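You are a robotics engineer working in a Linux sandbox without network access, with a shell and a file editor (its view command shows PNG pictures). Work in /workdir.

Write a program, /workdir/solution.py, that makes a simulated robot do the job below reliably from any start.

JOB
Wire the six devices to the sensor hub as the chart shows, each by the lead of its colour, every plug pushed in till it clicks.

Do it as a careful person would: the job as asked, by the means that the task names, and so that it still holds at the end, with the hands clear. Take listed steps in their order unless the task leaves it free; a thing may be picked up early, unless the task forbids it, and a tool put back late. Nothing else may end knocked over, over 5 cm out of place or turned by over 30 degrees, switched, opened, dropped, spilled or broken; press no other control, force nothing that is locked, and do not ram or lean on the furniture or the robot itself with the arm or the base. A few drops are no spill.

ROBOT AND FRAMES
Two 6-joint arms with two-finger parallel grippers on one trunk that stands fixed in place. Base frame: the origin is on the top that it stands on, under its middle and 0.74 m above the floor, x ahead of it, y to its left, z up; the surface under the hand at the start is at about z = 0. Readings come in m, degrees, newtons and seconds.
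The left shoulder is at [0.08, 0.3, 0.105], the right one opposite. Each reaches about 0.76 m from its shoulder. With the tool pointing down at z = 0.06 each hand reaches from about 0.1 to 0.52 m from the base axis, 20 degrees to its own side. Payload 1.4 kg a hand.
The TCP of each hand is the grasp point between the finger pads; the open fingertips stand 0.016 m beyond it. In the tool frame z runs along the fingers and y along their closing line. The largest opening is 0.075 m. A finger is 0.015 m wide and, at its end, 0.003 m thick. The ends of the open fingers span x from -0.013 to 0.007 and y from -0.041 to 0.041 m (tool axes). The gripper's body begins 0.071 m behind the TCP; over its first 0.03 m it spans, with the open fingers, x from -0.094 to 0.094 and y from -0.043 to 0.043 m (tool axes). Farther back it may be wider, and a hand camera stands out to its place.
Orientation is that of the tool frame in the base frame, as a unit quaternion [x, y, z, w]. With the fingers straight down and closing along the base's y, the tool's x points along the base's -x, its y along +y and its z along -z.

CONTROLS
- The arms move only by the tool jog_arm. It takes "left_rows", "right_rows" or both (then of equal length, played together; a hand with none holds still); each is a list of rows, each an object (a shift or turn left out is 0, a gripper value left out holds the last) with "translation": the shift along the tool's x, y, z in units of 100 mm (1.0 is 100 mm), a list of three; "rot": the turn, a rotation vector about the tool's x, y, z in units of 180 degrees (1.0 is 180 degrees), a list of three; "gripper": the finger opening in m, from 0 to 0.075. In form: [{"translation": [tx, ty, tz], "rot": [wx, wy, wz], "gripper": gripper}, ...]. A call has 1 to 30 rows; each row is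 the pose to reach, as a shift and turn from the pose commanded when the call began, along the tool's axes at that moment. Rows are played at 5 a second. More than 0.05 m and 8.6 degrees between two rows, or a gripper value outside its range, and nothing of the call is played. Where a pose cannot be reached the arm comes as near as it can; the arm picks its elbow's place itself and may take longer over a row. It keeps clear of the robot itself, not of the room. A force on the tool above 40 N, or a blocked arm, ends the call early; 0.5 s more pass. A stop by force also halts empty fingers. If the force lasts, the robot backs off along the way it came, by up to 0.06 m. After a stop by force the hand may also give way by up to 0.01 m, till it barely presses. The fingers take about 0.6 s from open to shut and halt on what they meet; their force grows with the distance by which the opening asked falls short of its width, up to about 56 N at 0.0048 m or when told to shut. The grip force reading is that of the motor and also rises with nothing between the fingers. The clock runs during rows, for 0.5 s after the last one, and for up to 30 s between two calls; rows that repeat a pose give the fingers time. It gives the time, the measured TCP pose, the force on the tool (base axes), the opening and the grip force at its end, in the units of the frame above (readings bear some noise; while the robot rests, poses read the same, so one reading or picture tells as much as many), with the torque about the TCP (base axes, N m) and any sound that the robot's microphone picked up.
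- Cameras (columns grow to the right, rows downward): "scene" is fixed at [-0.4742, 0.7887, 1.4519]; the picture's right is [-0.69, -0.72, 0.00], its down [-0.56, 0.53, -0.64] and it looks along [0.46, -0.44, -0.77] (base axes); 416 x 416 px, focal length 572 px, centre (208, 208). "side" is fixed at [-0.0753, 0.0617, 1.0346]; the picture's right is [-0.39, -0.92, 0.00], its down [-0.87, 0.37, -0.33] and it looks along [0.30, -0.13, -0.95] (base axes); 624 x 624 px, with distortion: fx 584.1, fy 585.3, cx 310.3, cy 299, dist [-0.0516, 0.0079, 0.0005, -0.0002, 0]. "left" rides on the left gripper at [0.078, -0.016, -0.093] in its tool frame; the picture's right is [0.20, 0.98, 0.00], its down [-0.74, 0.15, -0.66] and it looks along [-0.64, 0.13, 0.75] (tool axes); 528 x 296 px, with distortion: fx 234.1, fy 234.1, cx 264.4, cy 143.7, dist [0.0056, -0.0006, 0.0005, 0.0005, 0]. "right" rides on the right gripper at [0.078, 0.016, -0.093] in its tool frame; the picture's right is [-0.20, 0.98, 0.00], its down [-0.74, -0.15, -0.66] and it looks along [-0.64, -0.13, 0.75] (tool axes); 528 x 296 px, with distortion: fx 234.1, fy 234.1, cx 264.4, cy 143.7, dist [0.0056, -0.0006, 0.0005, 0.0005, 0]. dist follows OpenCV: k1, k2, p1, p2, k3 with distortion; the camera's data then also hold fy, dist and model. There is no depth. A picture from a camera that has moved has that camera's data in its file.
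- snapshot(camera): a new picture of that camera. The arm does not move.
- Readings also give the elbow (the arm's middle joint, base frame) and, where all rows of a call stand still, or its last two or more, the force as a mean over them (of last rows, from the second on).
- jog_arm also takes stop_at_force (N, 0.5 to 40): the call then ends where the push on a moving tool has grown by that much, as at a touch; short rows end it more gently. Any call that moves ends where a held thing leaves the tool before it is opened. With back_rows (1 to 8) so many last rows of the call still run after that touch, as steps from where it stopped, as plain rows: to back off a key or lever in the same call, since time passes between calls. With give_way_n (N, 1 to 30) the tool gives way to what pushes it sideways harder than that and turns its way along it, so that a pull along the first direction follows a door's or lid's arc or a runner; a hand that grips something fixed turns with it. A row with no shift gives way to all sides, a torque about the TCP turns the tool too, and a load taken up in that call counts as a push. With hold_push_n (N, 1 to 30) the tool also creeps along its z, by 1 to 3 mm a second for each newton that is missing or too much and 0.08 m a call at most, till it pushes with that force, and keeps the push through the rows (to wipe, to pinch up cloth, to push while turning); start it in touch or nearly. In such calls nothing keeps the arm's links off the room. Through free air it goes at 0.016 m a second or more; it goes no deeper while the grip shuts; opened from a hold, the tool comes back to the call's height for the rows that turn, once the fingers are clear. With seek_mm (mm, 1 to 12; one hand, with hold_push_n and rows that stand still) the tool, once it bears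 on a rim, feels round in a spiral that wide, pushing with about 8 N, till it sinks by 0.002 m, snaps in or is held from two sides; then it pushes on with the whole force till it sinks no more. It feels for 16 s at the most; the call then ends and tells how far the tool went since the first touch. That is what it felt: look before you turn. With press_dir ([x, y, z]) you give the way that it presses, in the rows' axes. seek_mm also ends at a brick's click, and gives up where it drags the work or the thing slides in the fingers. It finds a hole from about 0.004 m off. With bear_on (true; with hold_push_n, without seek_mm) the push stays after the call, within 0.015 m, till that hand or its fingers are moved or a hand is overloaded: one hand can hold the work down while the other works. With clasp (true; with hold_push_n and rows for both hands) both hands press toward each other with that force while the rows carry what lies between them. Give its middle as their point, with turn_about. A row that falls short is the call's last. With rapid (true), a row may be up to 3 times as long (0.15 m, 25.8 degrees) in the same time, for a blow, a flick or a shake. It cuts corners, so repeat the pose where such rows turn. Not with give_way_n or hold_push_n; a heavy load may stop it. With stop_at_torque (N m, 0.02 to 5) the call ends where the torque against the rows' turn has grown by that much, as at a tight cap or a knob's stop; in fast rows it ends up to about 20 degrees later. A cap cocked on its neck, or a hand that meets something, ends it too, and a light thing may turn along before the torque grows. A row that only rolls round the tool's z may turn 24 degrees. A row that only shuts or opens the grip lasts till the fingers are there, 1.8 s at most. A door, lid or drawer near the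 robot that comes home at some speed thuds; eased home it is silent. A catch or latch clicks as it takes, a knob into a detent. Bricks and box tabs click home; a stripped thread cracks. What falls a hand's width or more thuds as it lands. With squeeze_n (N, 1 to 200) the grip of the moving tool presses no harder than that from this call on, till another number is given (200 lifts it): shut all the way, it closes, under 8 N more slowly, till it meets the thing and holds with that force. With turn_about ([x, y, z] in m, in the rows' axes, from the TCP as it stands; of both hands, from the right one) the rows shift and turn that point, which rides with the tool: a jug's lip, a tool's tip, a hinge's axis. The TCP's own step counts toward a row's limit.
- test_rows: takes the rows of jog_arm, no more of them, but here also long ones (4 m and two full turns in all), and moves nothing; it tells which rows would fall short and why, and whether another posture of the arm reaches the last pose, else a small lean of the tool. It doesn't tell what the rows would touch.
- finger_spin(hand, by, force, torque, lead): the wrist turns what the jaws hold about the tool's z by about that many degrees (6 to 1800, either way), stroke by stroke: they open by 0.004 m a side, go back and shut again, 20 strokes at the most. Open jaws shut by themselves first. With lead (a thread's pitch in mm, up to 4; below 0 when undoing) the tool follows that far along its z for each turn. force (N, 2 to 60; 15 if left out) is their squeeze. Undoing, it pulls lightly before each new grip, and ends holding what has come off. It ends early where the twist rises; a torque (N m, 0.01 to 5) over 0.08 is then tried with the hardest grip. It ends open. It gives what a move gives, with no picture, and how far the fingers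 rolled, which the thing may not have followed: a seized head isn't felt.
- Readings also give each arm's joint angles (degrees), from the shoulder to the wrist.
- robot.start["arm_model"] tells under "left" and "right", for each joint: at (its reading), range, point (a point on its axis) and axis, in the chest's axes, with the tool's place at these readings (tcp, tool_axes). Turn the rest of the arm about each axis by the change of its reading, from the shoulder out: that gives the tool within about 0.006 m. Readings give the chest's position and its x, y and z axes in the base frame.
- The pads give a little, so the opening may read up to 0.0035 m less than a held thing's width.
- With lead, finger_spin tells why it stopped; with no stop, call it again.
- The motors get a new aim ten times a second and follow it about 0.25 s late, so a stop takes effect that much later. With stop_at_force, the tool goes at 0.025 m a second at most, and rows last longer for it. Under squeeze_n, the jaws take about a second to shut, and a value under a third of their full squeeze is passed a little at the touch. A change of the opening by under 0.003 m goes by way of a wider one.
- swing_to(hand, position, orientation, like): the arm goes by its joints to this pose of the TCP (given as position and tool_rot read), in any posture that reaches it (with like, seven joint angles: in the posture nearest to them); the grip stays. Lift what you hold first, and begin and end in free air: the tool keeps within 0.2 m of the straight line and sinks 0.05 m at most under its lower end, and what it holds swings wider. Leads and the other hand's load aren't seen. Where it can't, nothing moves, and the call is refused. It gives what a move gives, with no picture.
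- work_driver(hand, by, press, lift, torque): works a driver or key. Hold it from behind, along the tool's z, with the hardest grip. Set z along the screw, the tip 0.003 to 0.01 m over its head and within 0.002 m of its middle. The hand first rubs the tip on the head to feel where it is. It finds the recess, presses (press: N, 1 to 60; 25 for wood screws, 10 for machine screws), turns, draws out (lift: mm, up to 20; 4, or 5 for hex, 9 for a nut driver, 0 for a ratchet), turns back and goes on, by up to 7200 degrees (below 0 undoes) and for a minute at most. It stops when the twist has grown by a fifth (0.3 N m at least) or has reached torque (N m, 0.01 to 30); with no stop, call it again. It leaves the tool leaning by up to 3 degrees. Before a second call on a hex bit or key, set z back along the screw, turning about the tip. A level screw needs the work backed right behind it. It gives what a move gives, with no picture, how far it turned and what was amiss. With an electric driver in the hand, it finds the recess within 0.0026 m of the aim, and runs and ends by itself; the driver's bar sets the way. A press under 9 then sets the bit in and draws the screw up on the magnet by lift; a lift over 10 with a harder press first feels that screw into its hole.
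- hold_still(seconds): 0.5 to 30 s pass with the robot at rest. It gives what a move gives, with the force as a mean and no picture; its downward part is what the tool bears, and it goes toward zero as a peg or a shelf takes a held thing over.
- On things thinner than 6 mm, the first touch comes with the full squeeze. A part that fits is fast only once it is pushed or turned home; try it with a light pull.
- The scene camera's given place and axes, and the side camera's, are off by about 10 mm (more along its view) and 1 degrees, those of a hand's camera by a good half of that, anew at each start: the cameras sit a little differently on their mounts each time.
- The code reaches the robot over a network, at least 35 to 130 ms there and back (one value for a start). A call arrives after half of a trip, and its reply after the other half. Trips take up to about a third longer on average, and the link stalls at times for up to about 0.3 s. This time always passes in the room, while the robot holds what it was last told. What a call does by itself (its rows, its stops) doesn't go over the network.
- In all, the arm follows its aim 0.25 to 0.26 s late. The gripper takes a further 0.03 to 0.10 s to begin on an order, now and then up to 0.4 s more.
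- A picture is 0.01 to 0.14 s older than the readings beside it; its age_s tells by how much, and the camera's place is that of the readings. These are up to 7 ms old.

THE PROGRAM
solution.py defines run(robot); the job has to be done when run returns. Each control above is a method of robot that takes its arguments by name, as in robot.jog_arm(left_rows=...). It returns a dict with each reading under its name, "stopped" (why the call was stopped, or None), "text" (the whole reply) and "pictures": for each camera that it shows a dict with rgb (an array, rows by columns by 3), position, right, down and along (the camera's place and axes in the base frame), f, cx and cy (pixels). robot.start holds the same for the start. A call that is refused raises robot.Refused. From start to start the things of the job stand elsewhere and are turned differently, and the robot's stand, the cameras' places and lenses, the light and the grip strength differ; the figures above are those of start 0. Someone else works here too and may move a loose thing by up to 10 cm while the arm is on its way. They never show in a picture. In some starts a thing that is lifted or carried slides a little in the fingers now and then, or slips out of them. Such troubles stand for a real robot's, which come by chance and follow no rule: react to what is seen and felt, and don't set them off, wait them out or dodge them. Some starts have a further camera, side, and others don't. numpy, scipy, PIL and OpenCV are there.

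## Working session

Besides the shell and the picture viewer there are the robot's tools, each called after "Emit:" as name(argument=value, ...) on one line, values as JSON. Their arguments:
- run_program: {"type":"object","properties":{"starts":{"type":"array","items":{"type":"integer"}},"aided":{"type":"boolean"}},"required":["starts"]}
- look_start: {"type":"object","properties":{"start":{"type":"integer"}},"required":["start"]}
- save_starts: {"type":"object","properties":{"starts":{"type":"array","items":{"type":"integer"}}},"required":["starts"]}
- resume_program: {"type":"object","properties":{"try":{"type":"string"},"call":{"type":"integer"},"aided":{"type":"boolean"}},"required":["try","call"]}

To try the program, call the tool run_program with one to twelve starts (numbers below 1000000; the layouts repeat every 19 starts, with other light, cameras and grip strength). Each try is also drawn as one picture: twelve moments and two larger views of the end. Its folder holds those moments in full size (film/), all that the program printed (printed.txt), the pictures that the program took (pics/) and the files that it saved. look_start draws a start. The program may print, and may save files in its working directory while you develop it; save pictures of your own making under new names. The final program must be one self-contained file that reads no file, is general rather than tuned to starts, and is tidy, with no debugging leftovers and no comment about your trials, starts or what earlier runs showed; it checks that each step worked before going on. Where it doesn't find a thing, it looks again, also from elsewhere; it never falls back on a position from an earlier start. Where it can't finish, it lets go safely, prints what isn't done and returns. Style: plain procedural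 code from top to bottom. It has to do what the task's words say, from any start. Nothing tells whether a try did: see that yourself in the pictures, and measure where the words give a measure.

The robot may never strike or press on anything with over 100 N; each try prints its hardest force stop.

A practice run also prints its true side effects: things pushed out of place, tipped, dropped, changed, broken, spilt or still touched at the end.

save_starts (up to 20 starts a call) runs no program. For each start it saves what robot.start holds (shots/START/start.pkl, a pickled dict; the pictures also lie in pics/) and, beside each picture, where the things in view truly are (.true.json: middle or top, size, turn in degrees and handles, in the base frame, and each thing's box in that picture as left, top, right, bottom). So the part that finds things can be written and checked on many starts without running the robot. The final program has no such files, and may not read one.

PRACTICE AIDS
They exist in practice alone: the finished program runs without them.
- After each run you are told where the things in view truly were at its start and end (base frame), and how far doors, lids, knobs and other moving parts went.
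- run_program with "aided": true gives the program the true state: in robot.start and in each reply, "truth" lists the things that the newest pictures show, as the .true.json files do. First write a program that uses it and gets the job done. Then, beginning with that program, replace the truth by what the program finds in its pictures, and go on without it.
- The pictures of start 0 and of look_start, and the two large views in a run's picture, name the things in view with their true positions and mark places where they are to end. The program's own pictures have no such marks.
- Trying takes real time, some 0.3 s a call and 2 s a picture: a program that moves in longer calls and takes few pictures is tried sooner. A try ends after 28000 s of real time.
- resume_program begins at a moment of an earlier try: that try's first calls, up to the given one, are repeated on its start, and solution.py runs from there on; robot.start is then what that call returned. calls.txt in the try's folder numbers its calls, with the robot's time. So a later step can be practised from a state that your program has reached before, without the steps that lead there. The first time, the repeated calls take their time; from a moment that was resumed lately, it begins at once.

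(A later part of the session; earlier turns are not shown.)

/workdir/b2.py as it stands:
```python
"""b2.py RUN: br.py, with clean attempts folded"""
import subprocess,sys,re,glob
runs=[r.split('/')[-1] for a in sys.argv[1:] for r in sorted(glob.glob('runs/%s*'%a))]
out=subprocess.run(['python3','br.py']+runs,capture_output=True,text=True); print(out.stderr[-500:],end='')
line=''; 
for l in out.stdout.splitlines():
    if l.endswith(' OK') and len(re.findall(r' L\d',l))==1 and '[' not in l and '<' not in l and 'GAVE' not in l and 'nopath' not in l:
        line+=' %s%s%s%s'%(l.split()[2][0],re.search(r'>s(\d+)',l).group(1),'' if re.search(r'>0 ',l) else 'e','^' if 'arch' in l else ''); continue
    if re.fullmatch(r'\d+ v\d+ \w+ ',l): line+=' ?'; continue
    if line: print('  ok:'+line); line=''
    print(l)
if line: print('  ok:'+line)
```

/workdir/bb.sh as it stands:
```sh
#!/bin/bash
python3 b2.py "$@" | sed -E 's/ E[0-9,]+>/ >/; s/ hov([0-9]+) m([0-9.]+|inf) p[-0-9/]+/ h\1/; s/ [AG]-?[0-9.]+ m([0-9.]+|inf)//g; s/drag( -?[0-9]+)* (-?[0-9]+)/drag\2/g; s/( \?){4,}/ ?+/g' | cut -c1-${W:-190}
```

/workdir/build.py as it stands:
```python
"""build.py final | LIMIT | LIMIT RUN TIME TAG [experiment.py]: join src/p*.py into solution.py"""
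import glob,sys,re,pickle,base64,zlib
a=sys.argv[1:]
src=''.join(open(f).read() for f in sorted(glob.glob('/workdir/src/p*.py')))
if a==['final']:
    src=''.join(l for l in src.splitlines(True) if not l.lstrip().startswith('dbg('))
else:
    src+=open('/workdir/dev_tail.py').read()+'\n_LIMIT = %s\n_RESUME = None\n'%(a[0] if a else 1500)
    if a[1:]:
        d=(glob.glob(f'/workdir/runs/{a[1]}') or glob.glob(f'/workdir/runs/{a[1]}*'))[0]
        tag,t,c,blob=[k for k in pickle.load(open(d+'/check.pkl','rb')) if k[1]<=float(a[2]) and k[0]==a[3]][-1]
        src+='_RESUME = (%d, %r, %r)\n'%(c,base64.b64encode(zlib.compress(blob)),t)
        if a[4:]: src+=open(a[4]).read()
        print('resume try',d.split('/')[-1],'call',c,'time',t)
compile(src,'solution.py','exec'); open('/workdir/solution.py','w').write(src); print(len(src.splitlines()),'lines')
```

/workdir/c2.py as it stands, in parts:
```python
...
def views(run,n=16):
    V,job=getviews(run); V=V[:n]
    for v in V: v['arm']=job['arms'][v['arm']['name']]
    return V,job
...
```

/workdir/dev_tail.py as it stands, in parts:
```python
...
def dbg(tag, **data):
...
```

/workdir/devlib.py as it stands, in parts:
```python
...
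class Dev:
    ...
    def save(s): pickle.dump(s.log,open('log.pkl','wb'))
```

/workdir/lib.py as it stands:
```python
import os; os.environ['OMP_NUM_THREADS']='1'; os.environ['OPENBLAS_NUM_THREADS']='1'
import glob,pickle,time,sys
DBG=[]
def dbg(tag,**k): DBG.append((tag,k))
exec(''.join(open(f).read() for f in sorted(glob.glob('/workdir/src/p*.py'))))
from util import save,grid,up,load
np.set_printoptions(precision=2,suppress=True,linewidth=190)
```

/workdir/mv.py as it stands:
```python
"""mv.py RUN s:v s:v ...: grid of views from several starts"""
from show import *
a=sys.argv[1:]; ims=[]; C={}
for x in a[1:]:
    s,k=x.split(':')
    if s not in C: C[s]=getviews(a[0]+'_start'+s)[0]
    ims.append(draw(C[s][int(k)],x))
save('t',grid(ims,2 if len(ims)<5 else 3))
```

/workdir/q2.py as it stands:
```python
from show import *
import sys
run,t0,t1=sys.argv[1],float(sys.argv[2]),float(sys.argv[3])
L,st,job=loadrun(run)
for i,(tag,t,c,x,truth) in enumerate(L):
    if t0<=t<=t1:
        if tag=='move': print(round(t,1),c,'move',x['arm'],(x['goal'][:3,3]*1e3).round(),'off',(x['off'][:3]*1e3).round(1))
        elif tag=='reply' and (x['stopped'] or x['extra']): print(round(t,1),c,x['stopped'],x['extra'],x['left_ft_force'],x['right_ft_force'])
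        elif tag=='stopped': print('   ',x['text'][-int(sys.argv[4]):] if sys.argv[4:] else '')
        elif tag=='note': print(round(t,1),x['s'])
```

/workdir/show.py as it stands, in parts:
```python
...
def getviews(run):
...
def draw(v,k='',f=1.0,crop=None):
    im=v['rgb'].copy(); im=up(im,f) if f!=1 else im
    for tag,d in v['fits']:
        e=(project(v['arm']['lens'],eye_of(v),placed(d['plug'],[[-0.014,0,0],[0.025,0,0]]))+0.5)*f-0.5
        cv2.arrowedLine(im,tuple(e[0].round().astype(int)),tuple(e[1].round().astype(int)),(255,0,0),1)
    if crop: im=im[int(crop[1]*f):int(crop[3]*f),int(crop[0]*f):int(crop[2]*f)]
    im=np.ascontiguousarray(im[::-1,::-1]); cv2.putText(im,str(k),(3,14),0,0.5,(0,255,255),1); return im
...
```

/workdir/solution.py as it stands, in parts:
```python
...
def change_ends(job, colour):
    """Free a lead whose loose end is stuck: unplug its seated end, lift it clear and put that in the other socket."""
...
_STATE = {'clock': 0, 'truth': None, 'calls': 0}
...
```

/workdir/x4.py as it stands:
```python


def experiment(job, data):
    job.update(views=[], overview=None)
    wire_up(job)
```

Emit:
resume_program(try="038_start173", call=212, aided=true)

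```text
start 173: the program ran to its end; ended at 520 s after 227 calls; force stops 0; side effects: sw blue lead a is still touched; picture: runs/039_start173/film.png
truly, at the start (base frame, m): grey lead middle [0.229, 0.125, 0.003]; grey plug middle [0.331, 0.201, 0.007], turned -68.0 degrees; grey plug middle [0.355, 0.142, 0.007], turned -68.0 degrees; yellow lead middle [0.231, -0.026, 0.004]; yellow plug middle [0.336, 0.046, 0.007], turned -68.0 degrees; yellow plug middle [0.357, -0.015, 0.007], turned -70.0 degrees; orange lead middle [0.25, 0.3, 0.003]; orange plug middle [0.373, 0.333, 0.007], turned -89.0 degrees; orange plug middle [0.373, 0.269, 0.007], turned -89.0 degrees; blue lead middle [0.256, -0.175, 0.003]; blue plug middle [0.38, -0.201, 0.007], turned -116.0 degrees; blue plug middle [0.351, -0.258, 0.007], turned -116.0 degrees; green lead middle [0.296, -0.382, 0.003]; green plug middle [0.409, -0.324, 0.007], turned -77.0 degrees; green plug middle [0.423, -0.387, 0.007], turned -77.0 degrees; purple lead middle [0.284, -0.093, 0.004]
truly, at the end (base frame, m): grey lead middle [0.323, 0.101, 0.01]; grey plug middle [0.404, 0.23, 0.007], turned -47.0 degrees; grey plug middle [0.455, 0.026, 0.035], turned -91.0 degrees; yellow lead middle [0.352, 0.128, 0.032]; yellow plug middle [0.454, 0.067, 0.035], turned -89.0 degrees; yellow plug middle [0.454, 0.247, 0.035], turned -89.0 degrees; orange lead middle [0.314, 0.216, 0.01]; orange plug middle [0.393, 0.341, 0.007], turned -59.0 degrees; orange plug middle [0.455, 0.157, 0.035], turned -90.0 degrees; blue lead middle [0.322, -0.218, 0.028]; blue plug middle [0.423, -0.178, 0.073], turned -90.0 degrees; blue plug middle [0.455, -0.233, 0.034], turned -90.0 degrees; green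 lead middle [0.323, -0.354, 0.01]; green plug middle [0.455, -0.323, 0.035], turned -90.0 degrees; green plug middle [0.434, -0.387, 0.007], turned -83.0 degrees; purple lead middle [0.331, -0.118, 0.011]
dev limit
filled 7 clock 520.2
```

```bash
cd /workdir && W=220 ./bb.sh 039_start173; python3 q2.py 039_start173 275 350 | grep -v None | cut -c1-150 | head -70; ls runs/039_start173/pics | grep -E 'scene|side' | grep png
```

```text
== 039_start173  plan p7 o6 g0 b9 b5 g10 g8 p11
264 v0 purp 414,-134 y-60 m0.01|454,-102 y-60 m0.02 >s7 l h1 >-17 drag-2 LIFT(-41,-25) down(358,-100,9,0)
  ok: p7 b9
434 v12 purp 426,-51 y41 m0.01 >s11 r ASIDE h13 >0 down(359,-30,10,0)
471 v15 gree 406,-324 y13 m0.01|419,-387 y13 m0.02 >s10 r h16 >0 L19:3/6/13 [501 blocked] GAVE/12 OK
508 v20 blue 426,-177 y1 m0.01 >s5 r ASIDE h21 >0
276.0 219 move left [442. -77.  27.] off [-1.2  0.  -0.3]
277.2 220 move left [442. -77.  18.] off [-1.5  0.4  0.7]
278.5 drag
279.7 222 move left [436. -70.  23.] off [-1.   0.4 -2.4]
279.7 -1
280.8 223 move left [432. -63.  23.] off [-0.4  1.6 -2.6]
280.8 -2
281.8 224 move left [428. -56.  23.] off [-1.1  0.3 -2.6]
281.8 -1
282.8 225 move left [423. -49.  23.] off [-0.6  1.  -2.5]
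282.8 -1
283.8 226 move left [419. -42.  23.] off [ 0.   2.4 -2.6]
283.8 -2
284.6 227 move left [419. -42.  39.] off [ 1.2 -1.3 -0.6]
285.5 228 move left [419. -41.  54.] off [ 2.  -0.2 -1.7]
286.3 229 move left [419. -40.  70.] off [ 0.7 -1.2 -1. ]
286.3 LIFT(-41,-25)
287.4 230 move left [411. -40.  80.] off [-3.   0.6 -3.7]
288.3 231 move left [402. -40.  90.] off [-1.9  0.7 -2.5]
289.1 232 move left [394. -41. 100.] off [-2.5  0.2 -3. ]
289.9 233 move left [385. -41. 110.] off [-0.2 -0.6 -1.9]
290.7 234 move left [377. -41. 120.] off [-0.9 -2.1 -2.2]
291.6 235 move left [368. -41. 130.] off [-1.7 -2.2 -1.7]
292.4 236 move left [368. -41. 149.] off [-2.2 -0.3 -1.9]
293.2 237 move left [368. -41. 168.] off [-2.3  0.9 -3.8]
294.0 238 move left [368. -41. 187.] off [-2.2  0.3 -3.4]
294.8 239 move left [368. -41. 206.] off [-1.7  0.2 -3.1]
295.6 240 move left [368. -41. 224.] off [-2.2  0.2 -5.2]
296.4 241 move left [368. -41. 243.] off [-2.4  1.3 -4. ]
297.2 242 move left [368. -41. 262.] off [-2.  -0.1 -6.6]
298.0 243 move left [368. -41. 281.] off [-2.5  1.6 -5.9]
299.0 244 move left [368. -41. 300.] off [-2.   1.6 -4.6]
299.8 245 move left [368. -41. 319.] off [-2.   1.4 -7.6]
300.7 246 move left [368. -41. 337.] off [-1.8  0.3 -7.9]
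301.5 247 move left [368. -41. 356.] off [-1.2  0.3 -6.9]
302.3 248 move left [368. -41. 375.] off [-0.7 -0.1 -7.5]
303.2 249 move left [368. -41. 394.] off [-0.2  1.  -5.6]
304.2 250 move left [368. -41. 413.] off [-0.7  0.  -3.6]
305.0 251 move left [368. -41. 431.] off [ 0.7  1.3 -4.6]
305.8 252 move left [368. -41. 450.] off [ 0.  -0.6 -5.6]
306.6 253 move left [368. -41. 469.] off [-0.5  0.  -6.9]
307.4 254 move left [368. -41. 488.] off [-0.1  0.7 -7.2]
308.2 255 move left [368. -41. 507.] off [-0.6 -0.8 -5.3]
309.0 256 move left [368. -41. 526.] off [ 0.2  0.1 -6. ]
309.8 257 move left [368. -41. 544.] off [ 0.1 -0.6 -5. ]
310.8 258 move left [368. -41. 563.] off [-0.9 -1.5 -3.5]
311.6 259 move left [368. -41. 582.] off [-0.1  0.  -4.2]
312.5 260 move left [368. -41. 601.] off [ 0.4 -1.8 -4.8]
313.3 261 move left [368. -41. 620.] off [ 0.1 -0.4 -3. ]
315.6 264 move left [388. -25. 620.] off [ 0.9  0.1 -1.7]
324.6 268 move left [300. -64. 150.] off [-0.4 -0.4 -0.4]
326.2 271 move left [300. -64. 150.] off [-0.4 -0.2 -0.9]
327.0 272 move left [298. -70. 150.] off [ 0.1 -3.7  0.3]
327.8 273 move left [297. -76. 150.] off [ 0.7 -3.5  0.3]
328.6 274 move left [295. -82. 150.] off [ 0.6 -3.2  0.2]
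329.4 275 move left [293. -88. 150.] off [ 0.1 -3.5  0.3]
330.3 276 move left [292. -94. 150.] off [ 0.9 -3.6 -0.3]
331.1 277 move left [ 290. -101.  150.] off [ 1.6 -4.4 -0.2]
331.9 278 move left [ 290. -101.  150.] off [-0.5  0.8 -1.2]
332.8 279 move left [ 290. -101.  133.] off [-0.5  2.8 -2.7]
333.6 280 move left [ 290. -101.  115.] off [-1.4  3.9 -2.7]
334.5 281 move left [ 290. -101.   98.] off [-1.9  3.7 -2.4]
335.3 282 move left [ 290. -101.   80.] off [-0.5  3.1 -0.2]
336.1 283 move left [ 290. -101.   63.] off [-1.1  2.3 -0.4]
336.9 284 move left [ 290. -101.   45.] off [-1.3  1.7 -0.7]
337.7 285 move left [ 303. -101.   38.] off [-1.6  1.2 -1.9]
338.5 286 move left [ 317. -101.   32.] off [-1.6  1.3 -0.6]
339.3 287 move left [ 330. -101.   25.] off [-1.5  1.1 -1.8]
340.3 288 move left [ 330. -101.   20.] off [-0.5  0.4  0.5]
340.3 down(358,-100,9,0)
300_scene.png
301_side.png
303_scene.png
304_side.png
307_scene.png
308_side.png
```

```bash
cd /workdir && cat > sv.py <<'E'
"""sv.py RUN [views..]: scene/side snapshots of a run plus hand views"""
from show import *
import glob
r=sys.argv[1]; ims=[]
for f in sorted(glob.glob(f'runs/{r}/pics/*_s*.png')):
    if not f.split('/')[-1].startswith('000'):
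        ims.append(cv2.resize(cv2.imread(f)[...,::-1],(528,528),interpolation=cv2.INTER_CUBIC))
ims.sort(key=lambda i:0)
rows=[np.hstack((ims[k::2]+[ims[0]*0]*3)[:3]) for k in (0,1)] if ims else []
V=getviews(r)[0]
hv=[draw(V[int(k)],k) for k in sys.argv[2:]]
for i in range(0,len(hv),3): rows.append(np.hstack((hv[i:i+3]+[hv[0]*0]*2)[:3]))
save('t',np.vstack(rows))
E
python3 sv.py 039_start173 0 2 12; python3 show.py 039_start173 340 435 | cut -c1-200 | head -30
```

```text
340 c288 v1 note {'s': 'down(358,-100,9,0)'}
343 c290 v1 plan {'cost': np.float64(2.1008575276708203), 'order': ['p7', 'b9', 'b5', 'g10', 'g8', 'p11', 'o6', 'g0']}
350 c293 v2 search purple ['356,-46,6.9 y16 p-0 m0.01', '359,-107,6.9 y-23 p-0 m0.01']
350 c293 v2 choice purple 7 359,-107,6.9 y-23 p-0
350 c293 v2 note {'s': 'r'}
354 c295 v3 hover 360,-106,7.7 y-23 p-4 m0.01 
354 c295 v3 note {'s': 'E1,27,28,36,58,35,42>0'}
359 c299 v4 held [-1.2 -0.  16.7] p40.9 y0.0 m0.04 
359 c299 v4 grip 0.0125 True
360 c300 v4 lag {'k': 1, 'lag': [-0.002, -0.003, -0.001], 'usual': [0.001, 0.002, -0.002], 'at': [0.349, -0.102, 0.035]}
361 c301 v4 lag {'k': 2, 'lag': [-0.001, -0.002, 0.0], 'usual': [0.001, 0.002, -0.002], 'at': [0.349, -0.103, 0.053]}
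361 c302 v4 lag {'k': 3, 'lag': [-0.002, -0.003, 0.0], 'usual': [0.001, 0.002, -0.002], 'at': [0.348, -0.104, 0.07]}
362 c303 v4 lag {'k': 1, 'lag': [-0.001, -0.002, 0.002], 'usual': [-0.002, -0.003, 0.0], 'at': [0.348, -0.104, 0.085]}
363 c304 v4 lag {'k': 2, 'lag': [0.0, 0.002, -0.0], 'usual': [-0.002, -0.003, 0.0], 'at': [0.358, -0.094, 0.085]}
364 c305 v4 lag {'k': 3, 'lag': [0.001, 0.001, 0.002], 'usual': [-0.002, -0.003, 0.0], 'at': [0.367, -0.084, 0.085]}
365 c306 v4 lag {'k': 4, 'lag': [0.002, 0.001, 0.002], 'usual': [-0.002, -0.003, 0.0], 'at': [0.377, -0.074, 0.085]}
366 c307 v4 lag {'k': 5, 'lag': [0.001, 0.001, 0.002], 'usual': [-0.002, -0.003, 0.0], 'at': [0.386, -0.064, 0.085]}
366 c308 v4 lag {'k': 6, 'lag': [0.001, 0.001, 0.002], 'usual': [-0.002, -0.003, 0.0], 'at': [0.386, -0.064, 0.069]}
368 c310 v5 held [-0.5  0.  17.5] p40.9 y0.0 m0.06 
373 c315 v6 lined 7 [-6.9 -0.2  2.2] roll 0 
375 c316 v6 step {'depth': np.float64(0.001), 'read': np.float64(0.0008450998388340228), 'tip': [0.001, -0.0, 0.002]}
376 c317 v6 step {'depth': np.float64(0.004), 'read': np.float64(0.0033896779270609014), 'tip': [0.003, 0.0, 0.001]}
377 c318 v6 step {'depth': np.float64(0.007), 'read': np.float64(0.004461023139186445), 'tip': [0.004, 0.0, -0.002]}
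379 c319 v6 push 9 [ 7.8 -0.6 -0.3] 
381 c321 v6 push 16 [13.8 -1.2  1.4] 
383 c323 v6 push 19 [17.8 -1.8  1.6] snap
385 c324 v6 pushed {'heard': '       snap  '}
389 c326 v6 filled {'colour': 'purple', 'socket': 7}
389 c326 v6 plan {'cost': np.float64(2.0017491900287965), 'order': ['b9', 'b5', 'g10', 'g8', 'p11', 'o6', 'g0']}
392 c328 v7 search blue ['350,-258,6.9 y-27 p-0 m0.01 err [-0.6  0.5 -0.1] y-1 tilt90', '378,-200,7.0 y-26 p-0 m0.01 err [-1.9  1.3 -0. ] y-0 tilt90']
```

View /workdir/v/t.png

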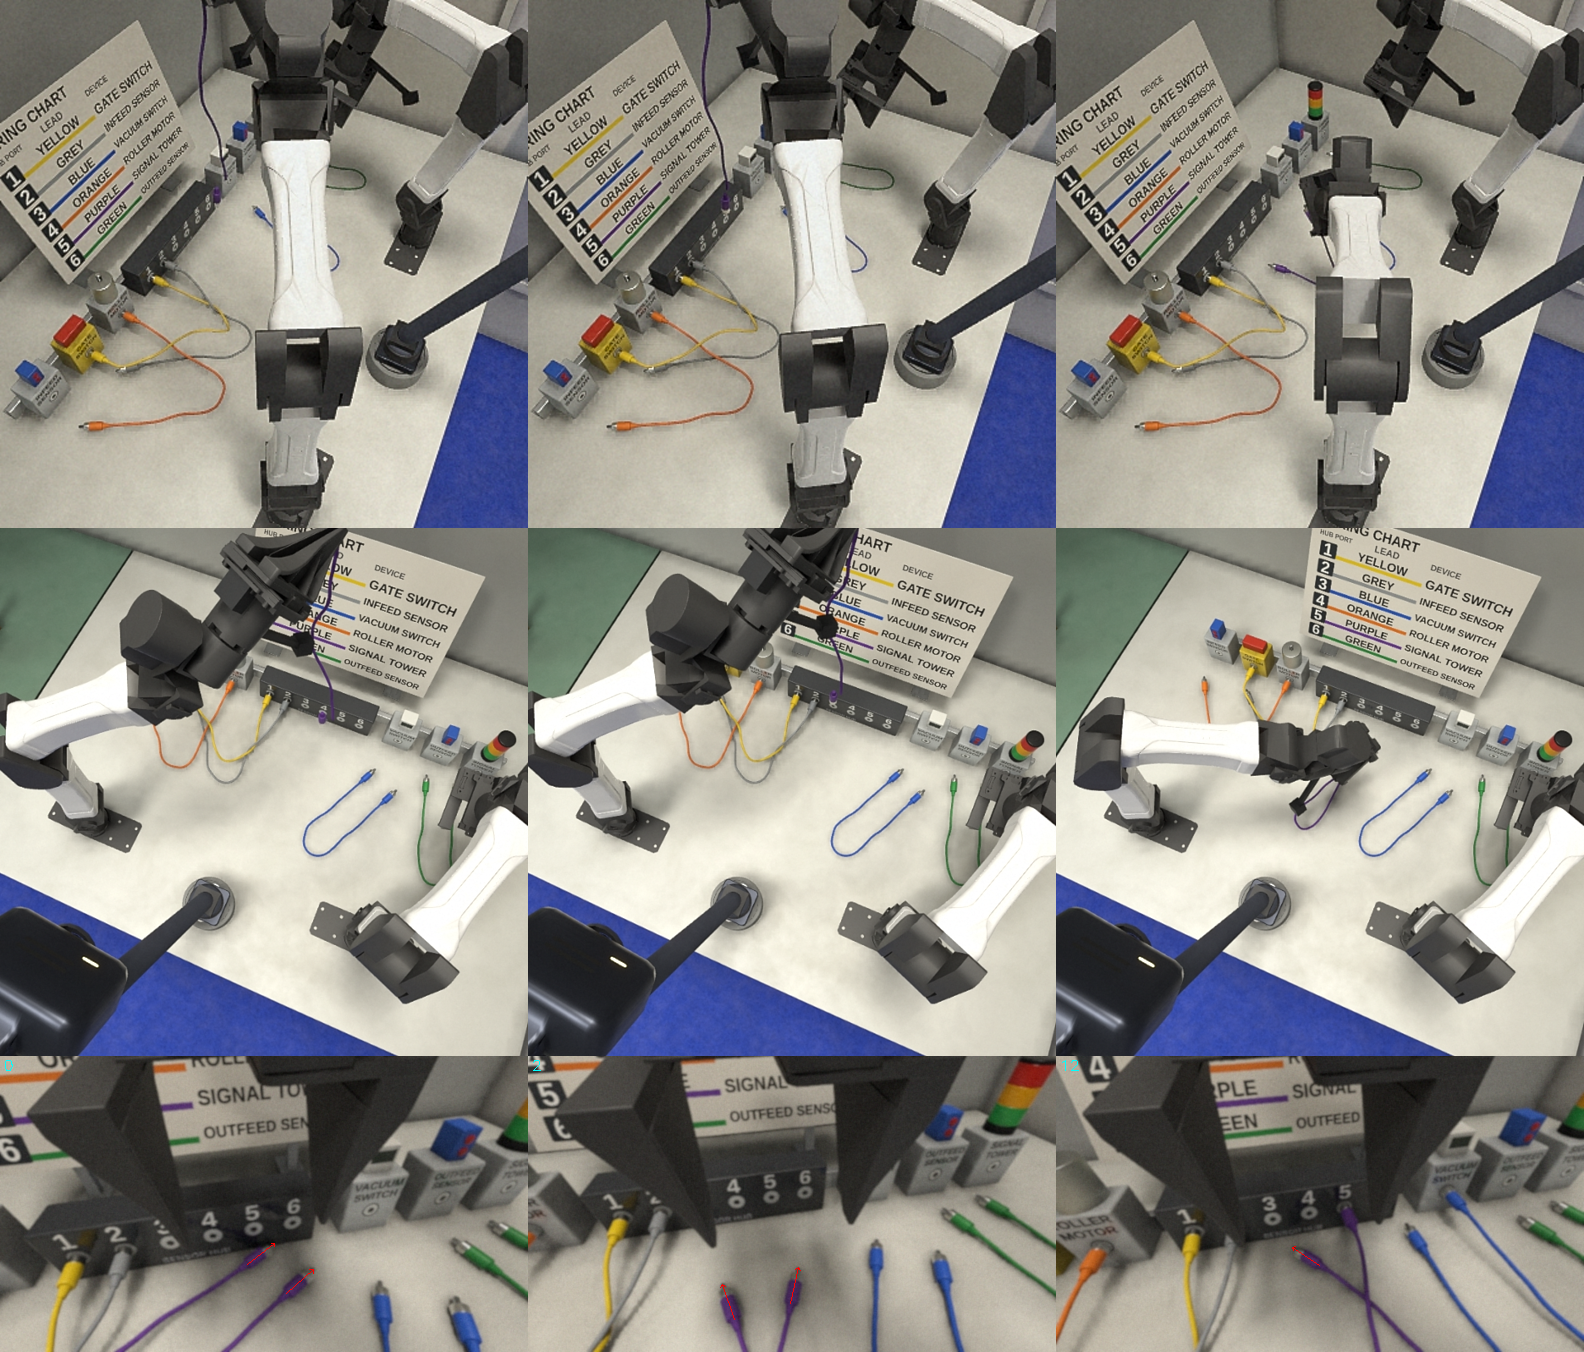

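```bash
cd /workdir
python3 build.py 1500 038_start173 1012 checkpoint x4.py
```

```text
resume try 038_start173 call 841 time 1006.8
1792 lines
```

Emit:
resume_program(try="038_start173", call=841, aided=true)

```text
start 173: the program ran to its end; ended at 1504 s after 230 calls; force stops 0; side effects: none; picture: runs/040_start173/film.png
truly, at the start (base frame, m): grey lead middle [0.229, 0.125, 0.003]; grey plug middle [0.331, 0.201, 0.007], turned -68.0 degrees; grey plug middle [0.355, 0.142, 0.007], turned -68.0 degrees; yellow lead middle [0.231, -0.026, 0.004]; yellow plug middle [0.336, 0.046, 0.007], turned -68.0 degrees; yellow plug middle [0.357, -0.015, 0.007], turned -70.0 degrees; orange lead middle [0.25, 0.3, 0.003]; orange plug middle [0.373, 0.333, 0.007], turned -89.0 degrees; orange plug middle [0.373, 0.269, 0.007], turned -89.0 degrees; blue lead middle [0.256, -0.175, 0.003]; blue plug middle [0.38, -0.201, 0.007], turned -116.0 degrees; blue plug middle [0.351, -0.258, 0.007], turned -116.0 degrees; green lead middle [0.296, -0.382, 0.003]; green plug middle [0.409, -0.324, 0.007], turned -77.0 degrees; green plug middle [0.423, -0.387, 0.007], turned -77.0 degrees; purple lead middle [0.284, -0.093, 0.004]
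truly, at the end (base frame, m): grey lead middle [0.37, 0.178, 0.016]; grey plug middle [0.455, 0.337, 0.035], turned -89.0 degrees; grey plug middle [0.455, 0.025, 0.035], turned -90.0 degrees; yellow lead middle [0.378, 0.104, 0.022]; yellow plug middle [0.454, 0.067, 0.034], turned -90.0 degrees; yellow plug middle [0.453, 0.245, 0.035], turned -86.0 degrees; orange lead middle [0.366, 0.046, 0.023]; orange plug middle [0.455, -0.059, 0.035], turned -91.0 degrees; orange plug middle [0.454, 0.156, 0.035], turned -87.0 degrees; blue lead middle [0.346, -0.124, 0.013]; blue plug middle [0.455, -0.017, 0.035], turned -90.0 degrees; blue plug middle [0.454, -0.233, 0.034], turned -91.0 degrees; green lead middle [0.356, -0.235, 0.017]; green plug middle [0.455, -0.323, 0.034], turned -91.0 degrees; green plug middle [0.454, -0.145, 0.034], turned -86.0 degrees; purple lead middle [0.399, -0.028, 0.027]
dev limit
filled 10 clock 1503.9
```

```bash
cd /workdir; W=220 ./bb.sh 040_start173; python3 - <<'E'
from show import *
V=getviews('040_start173')[0]; print(len(V))
E
```

```text
== 040_start173  plan p11 p7 RESYNC
  ok: ?+
1069 v11 purp 363,98 y128 m0.08 >s11 l(180, 20) h12 >26 NOGRIP 7.1 drag10
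  ok: ?+
1147 v23 purp 324,83 y-117 m0.21 >s11 l(0, 5) h24 >-17 NOGRIP 0.0
  ok: ?+
1220 v35 purp 323,80 y-111 m0.26 >s11 l(0, 5) h36
  ok: ?+
1284 v47 purp 324,81 y-111 m0.24
1292 v48 purp 332,84 y167 m0.17 >s11 l(180, 20) h49 >42 NOGRIP 24.8
  ok: ?+
1367 v61 purp 339,87 y157 m0.10 >s11 l(180, 20) h62 >0 NOGRIP 0.0
  ok: ?+
1430 v73 purp 320,77 y-110 m0.30
1438 v74 purp 324,82 y165 m0.08 >s11 l(180, 20) h75 >26 NOGRIP 25.1
  ok: ?+
86
```

```bash
cd /workdir && python3 mv.py 040 173:0 173:1 173:2 173:5 173:11 173:12 173:23 173:61 173:74; python3 show.py 040_start173 1000 1085 | cut -c1-200 | head -30
```

```text
1007 c841 v-1 plan {'cost': np.float64(0.9355129353607189), 'order': ['p11', 'p7']}
1012 c842 v-1 note {'s': 'RESYNC'}
1014 c844 v0 search purple []
1016 c846 v1 search purple []
1019 c848 v2 search purple []
1025 c850 v3 search purple []
1030 c852 v4 search purple []
1033 c854 v5 search purple []
1038 c856 v6 search purple []
1047 c859 v7 search purple []
1052 c861 v8 search purple []
1055 c863 v9 search purple []
1060 c865 v10 search purple []
1069 c868 v11 search purple ['363,98,7.0 y128 p0 m0.08']
1069 c868 v11 choice purple 11 363,98,7.0 y128 p0
1069 c868 v11 note {'s': 'l(180, 20)'}
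1073 c870 v12 hover 362,87,8.0 y105 p5 m0.31  err [  7.7  -1.3 -13. ] y55 tilt50
1073 c870 v12 note {'s': 'E66,81,89,103,134,37,46>26'}
```

View /workdir/v/t.png

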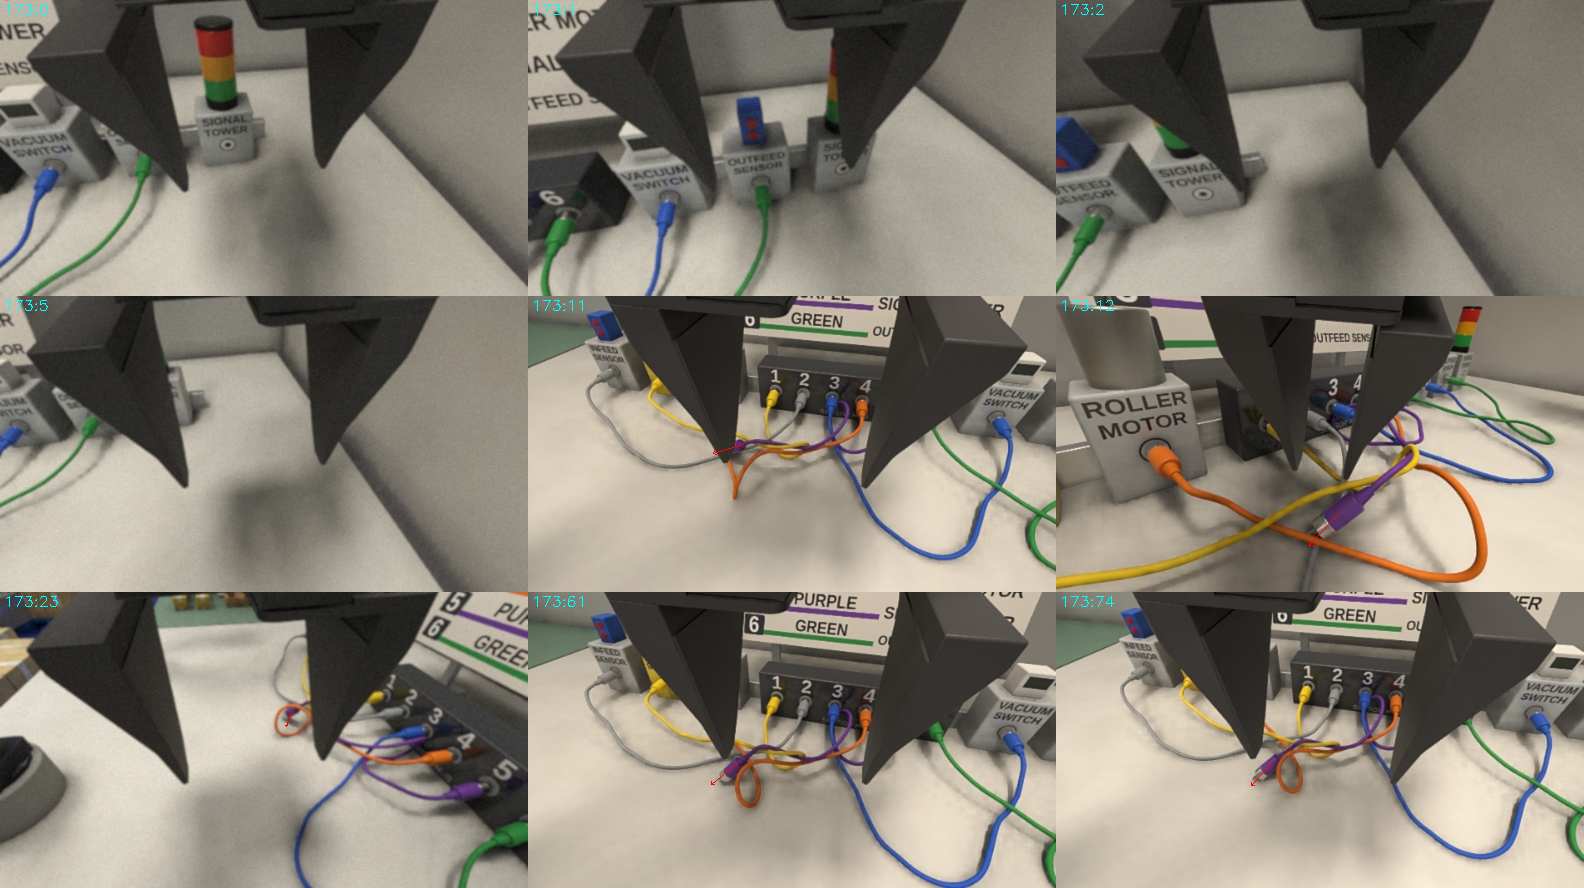

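```bash
cd /workdir
cat > stress.py <<'E'


import random as _random
_next_move = next_move


def next_move(job, setbacks):
    r = _next_move(job, setbacks)
    done = _STATE.setdefault('stress', set())
    if len(job['loose'][r[0]]) == 1 and not r[3] and r[0] not in done:
        done.add(r[0])
        if _random.SystemRandom().random() < 0.3:
            dbg('note', s='STRESS')
            change_ends(job, r[0])
            if any(job['loose'].values()):
                return next_move(job, setbacks)
    return r
E
cp -r src src_v041; python3 build.py 2300 && cat stress.py >> solution.py && python3 -m py_compile solution.py
```

```text
1786 lines
```

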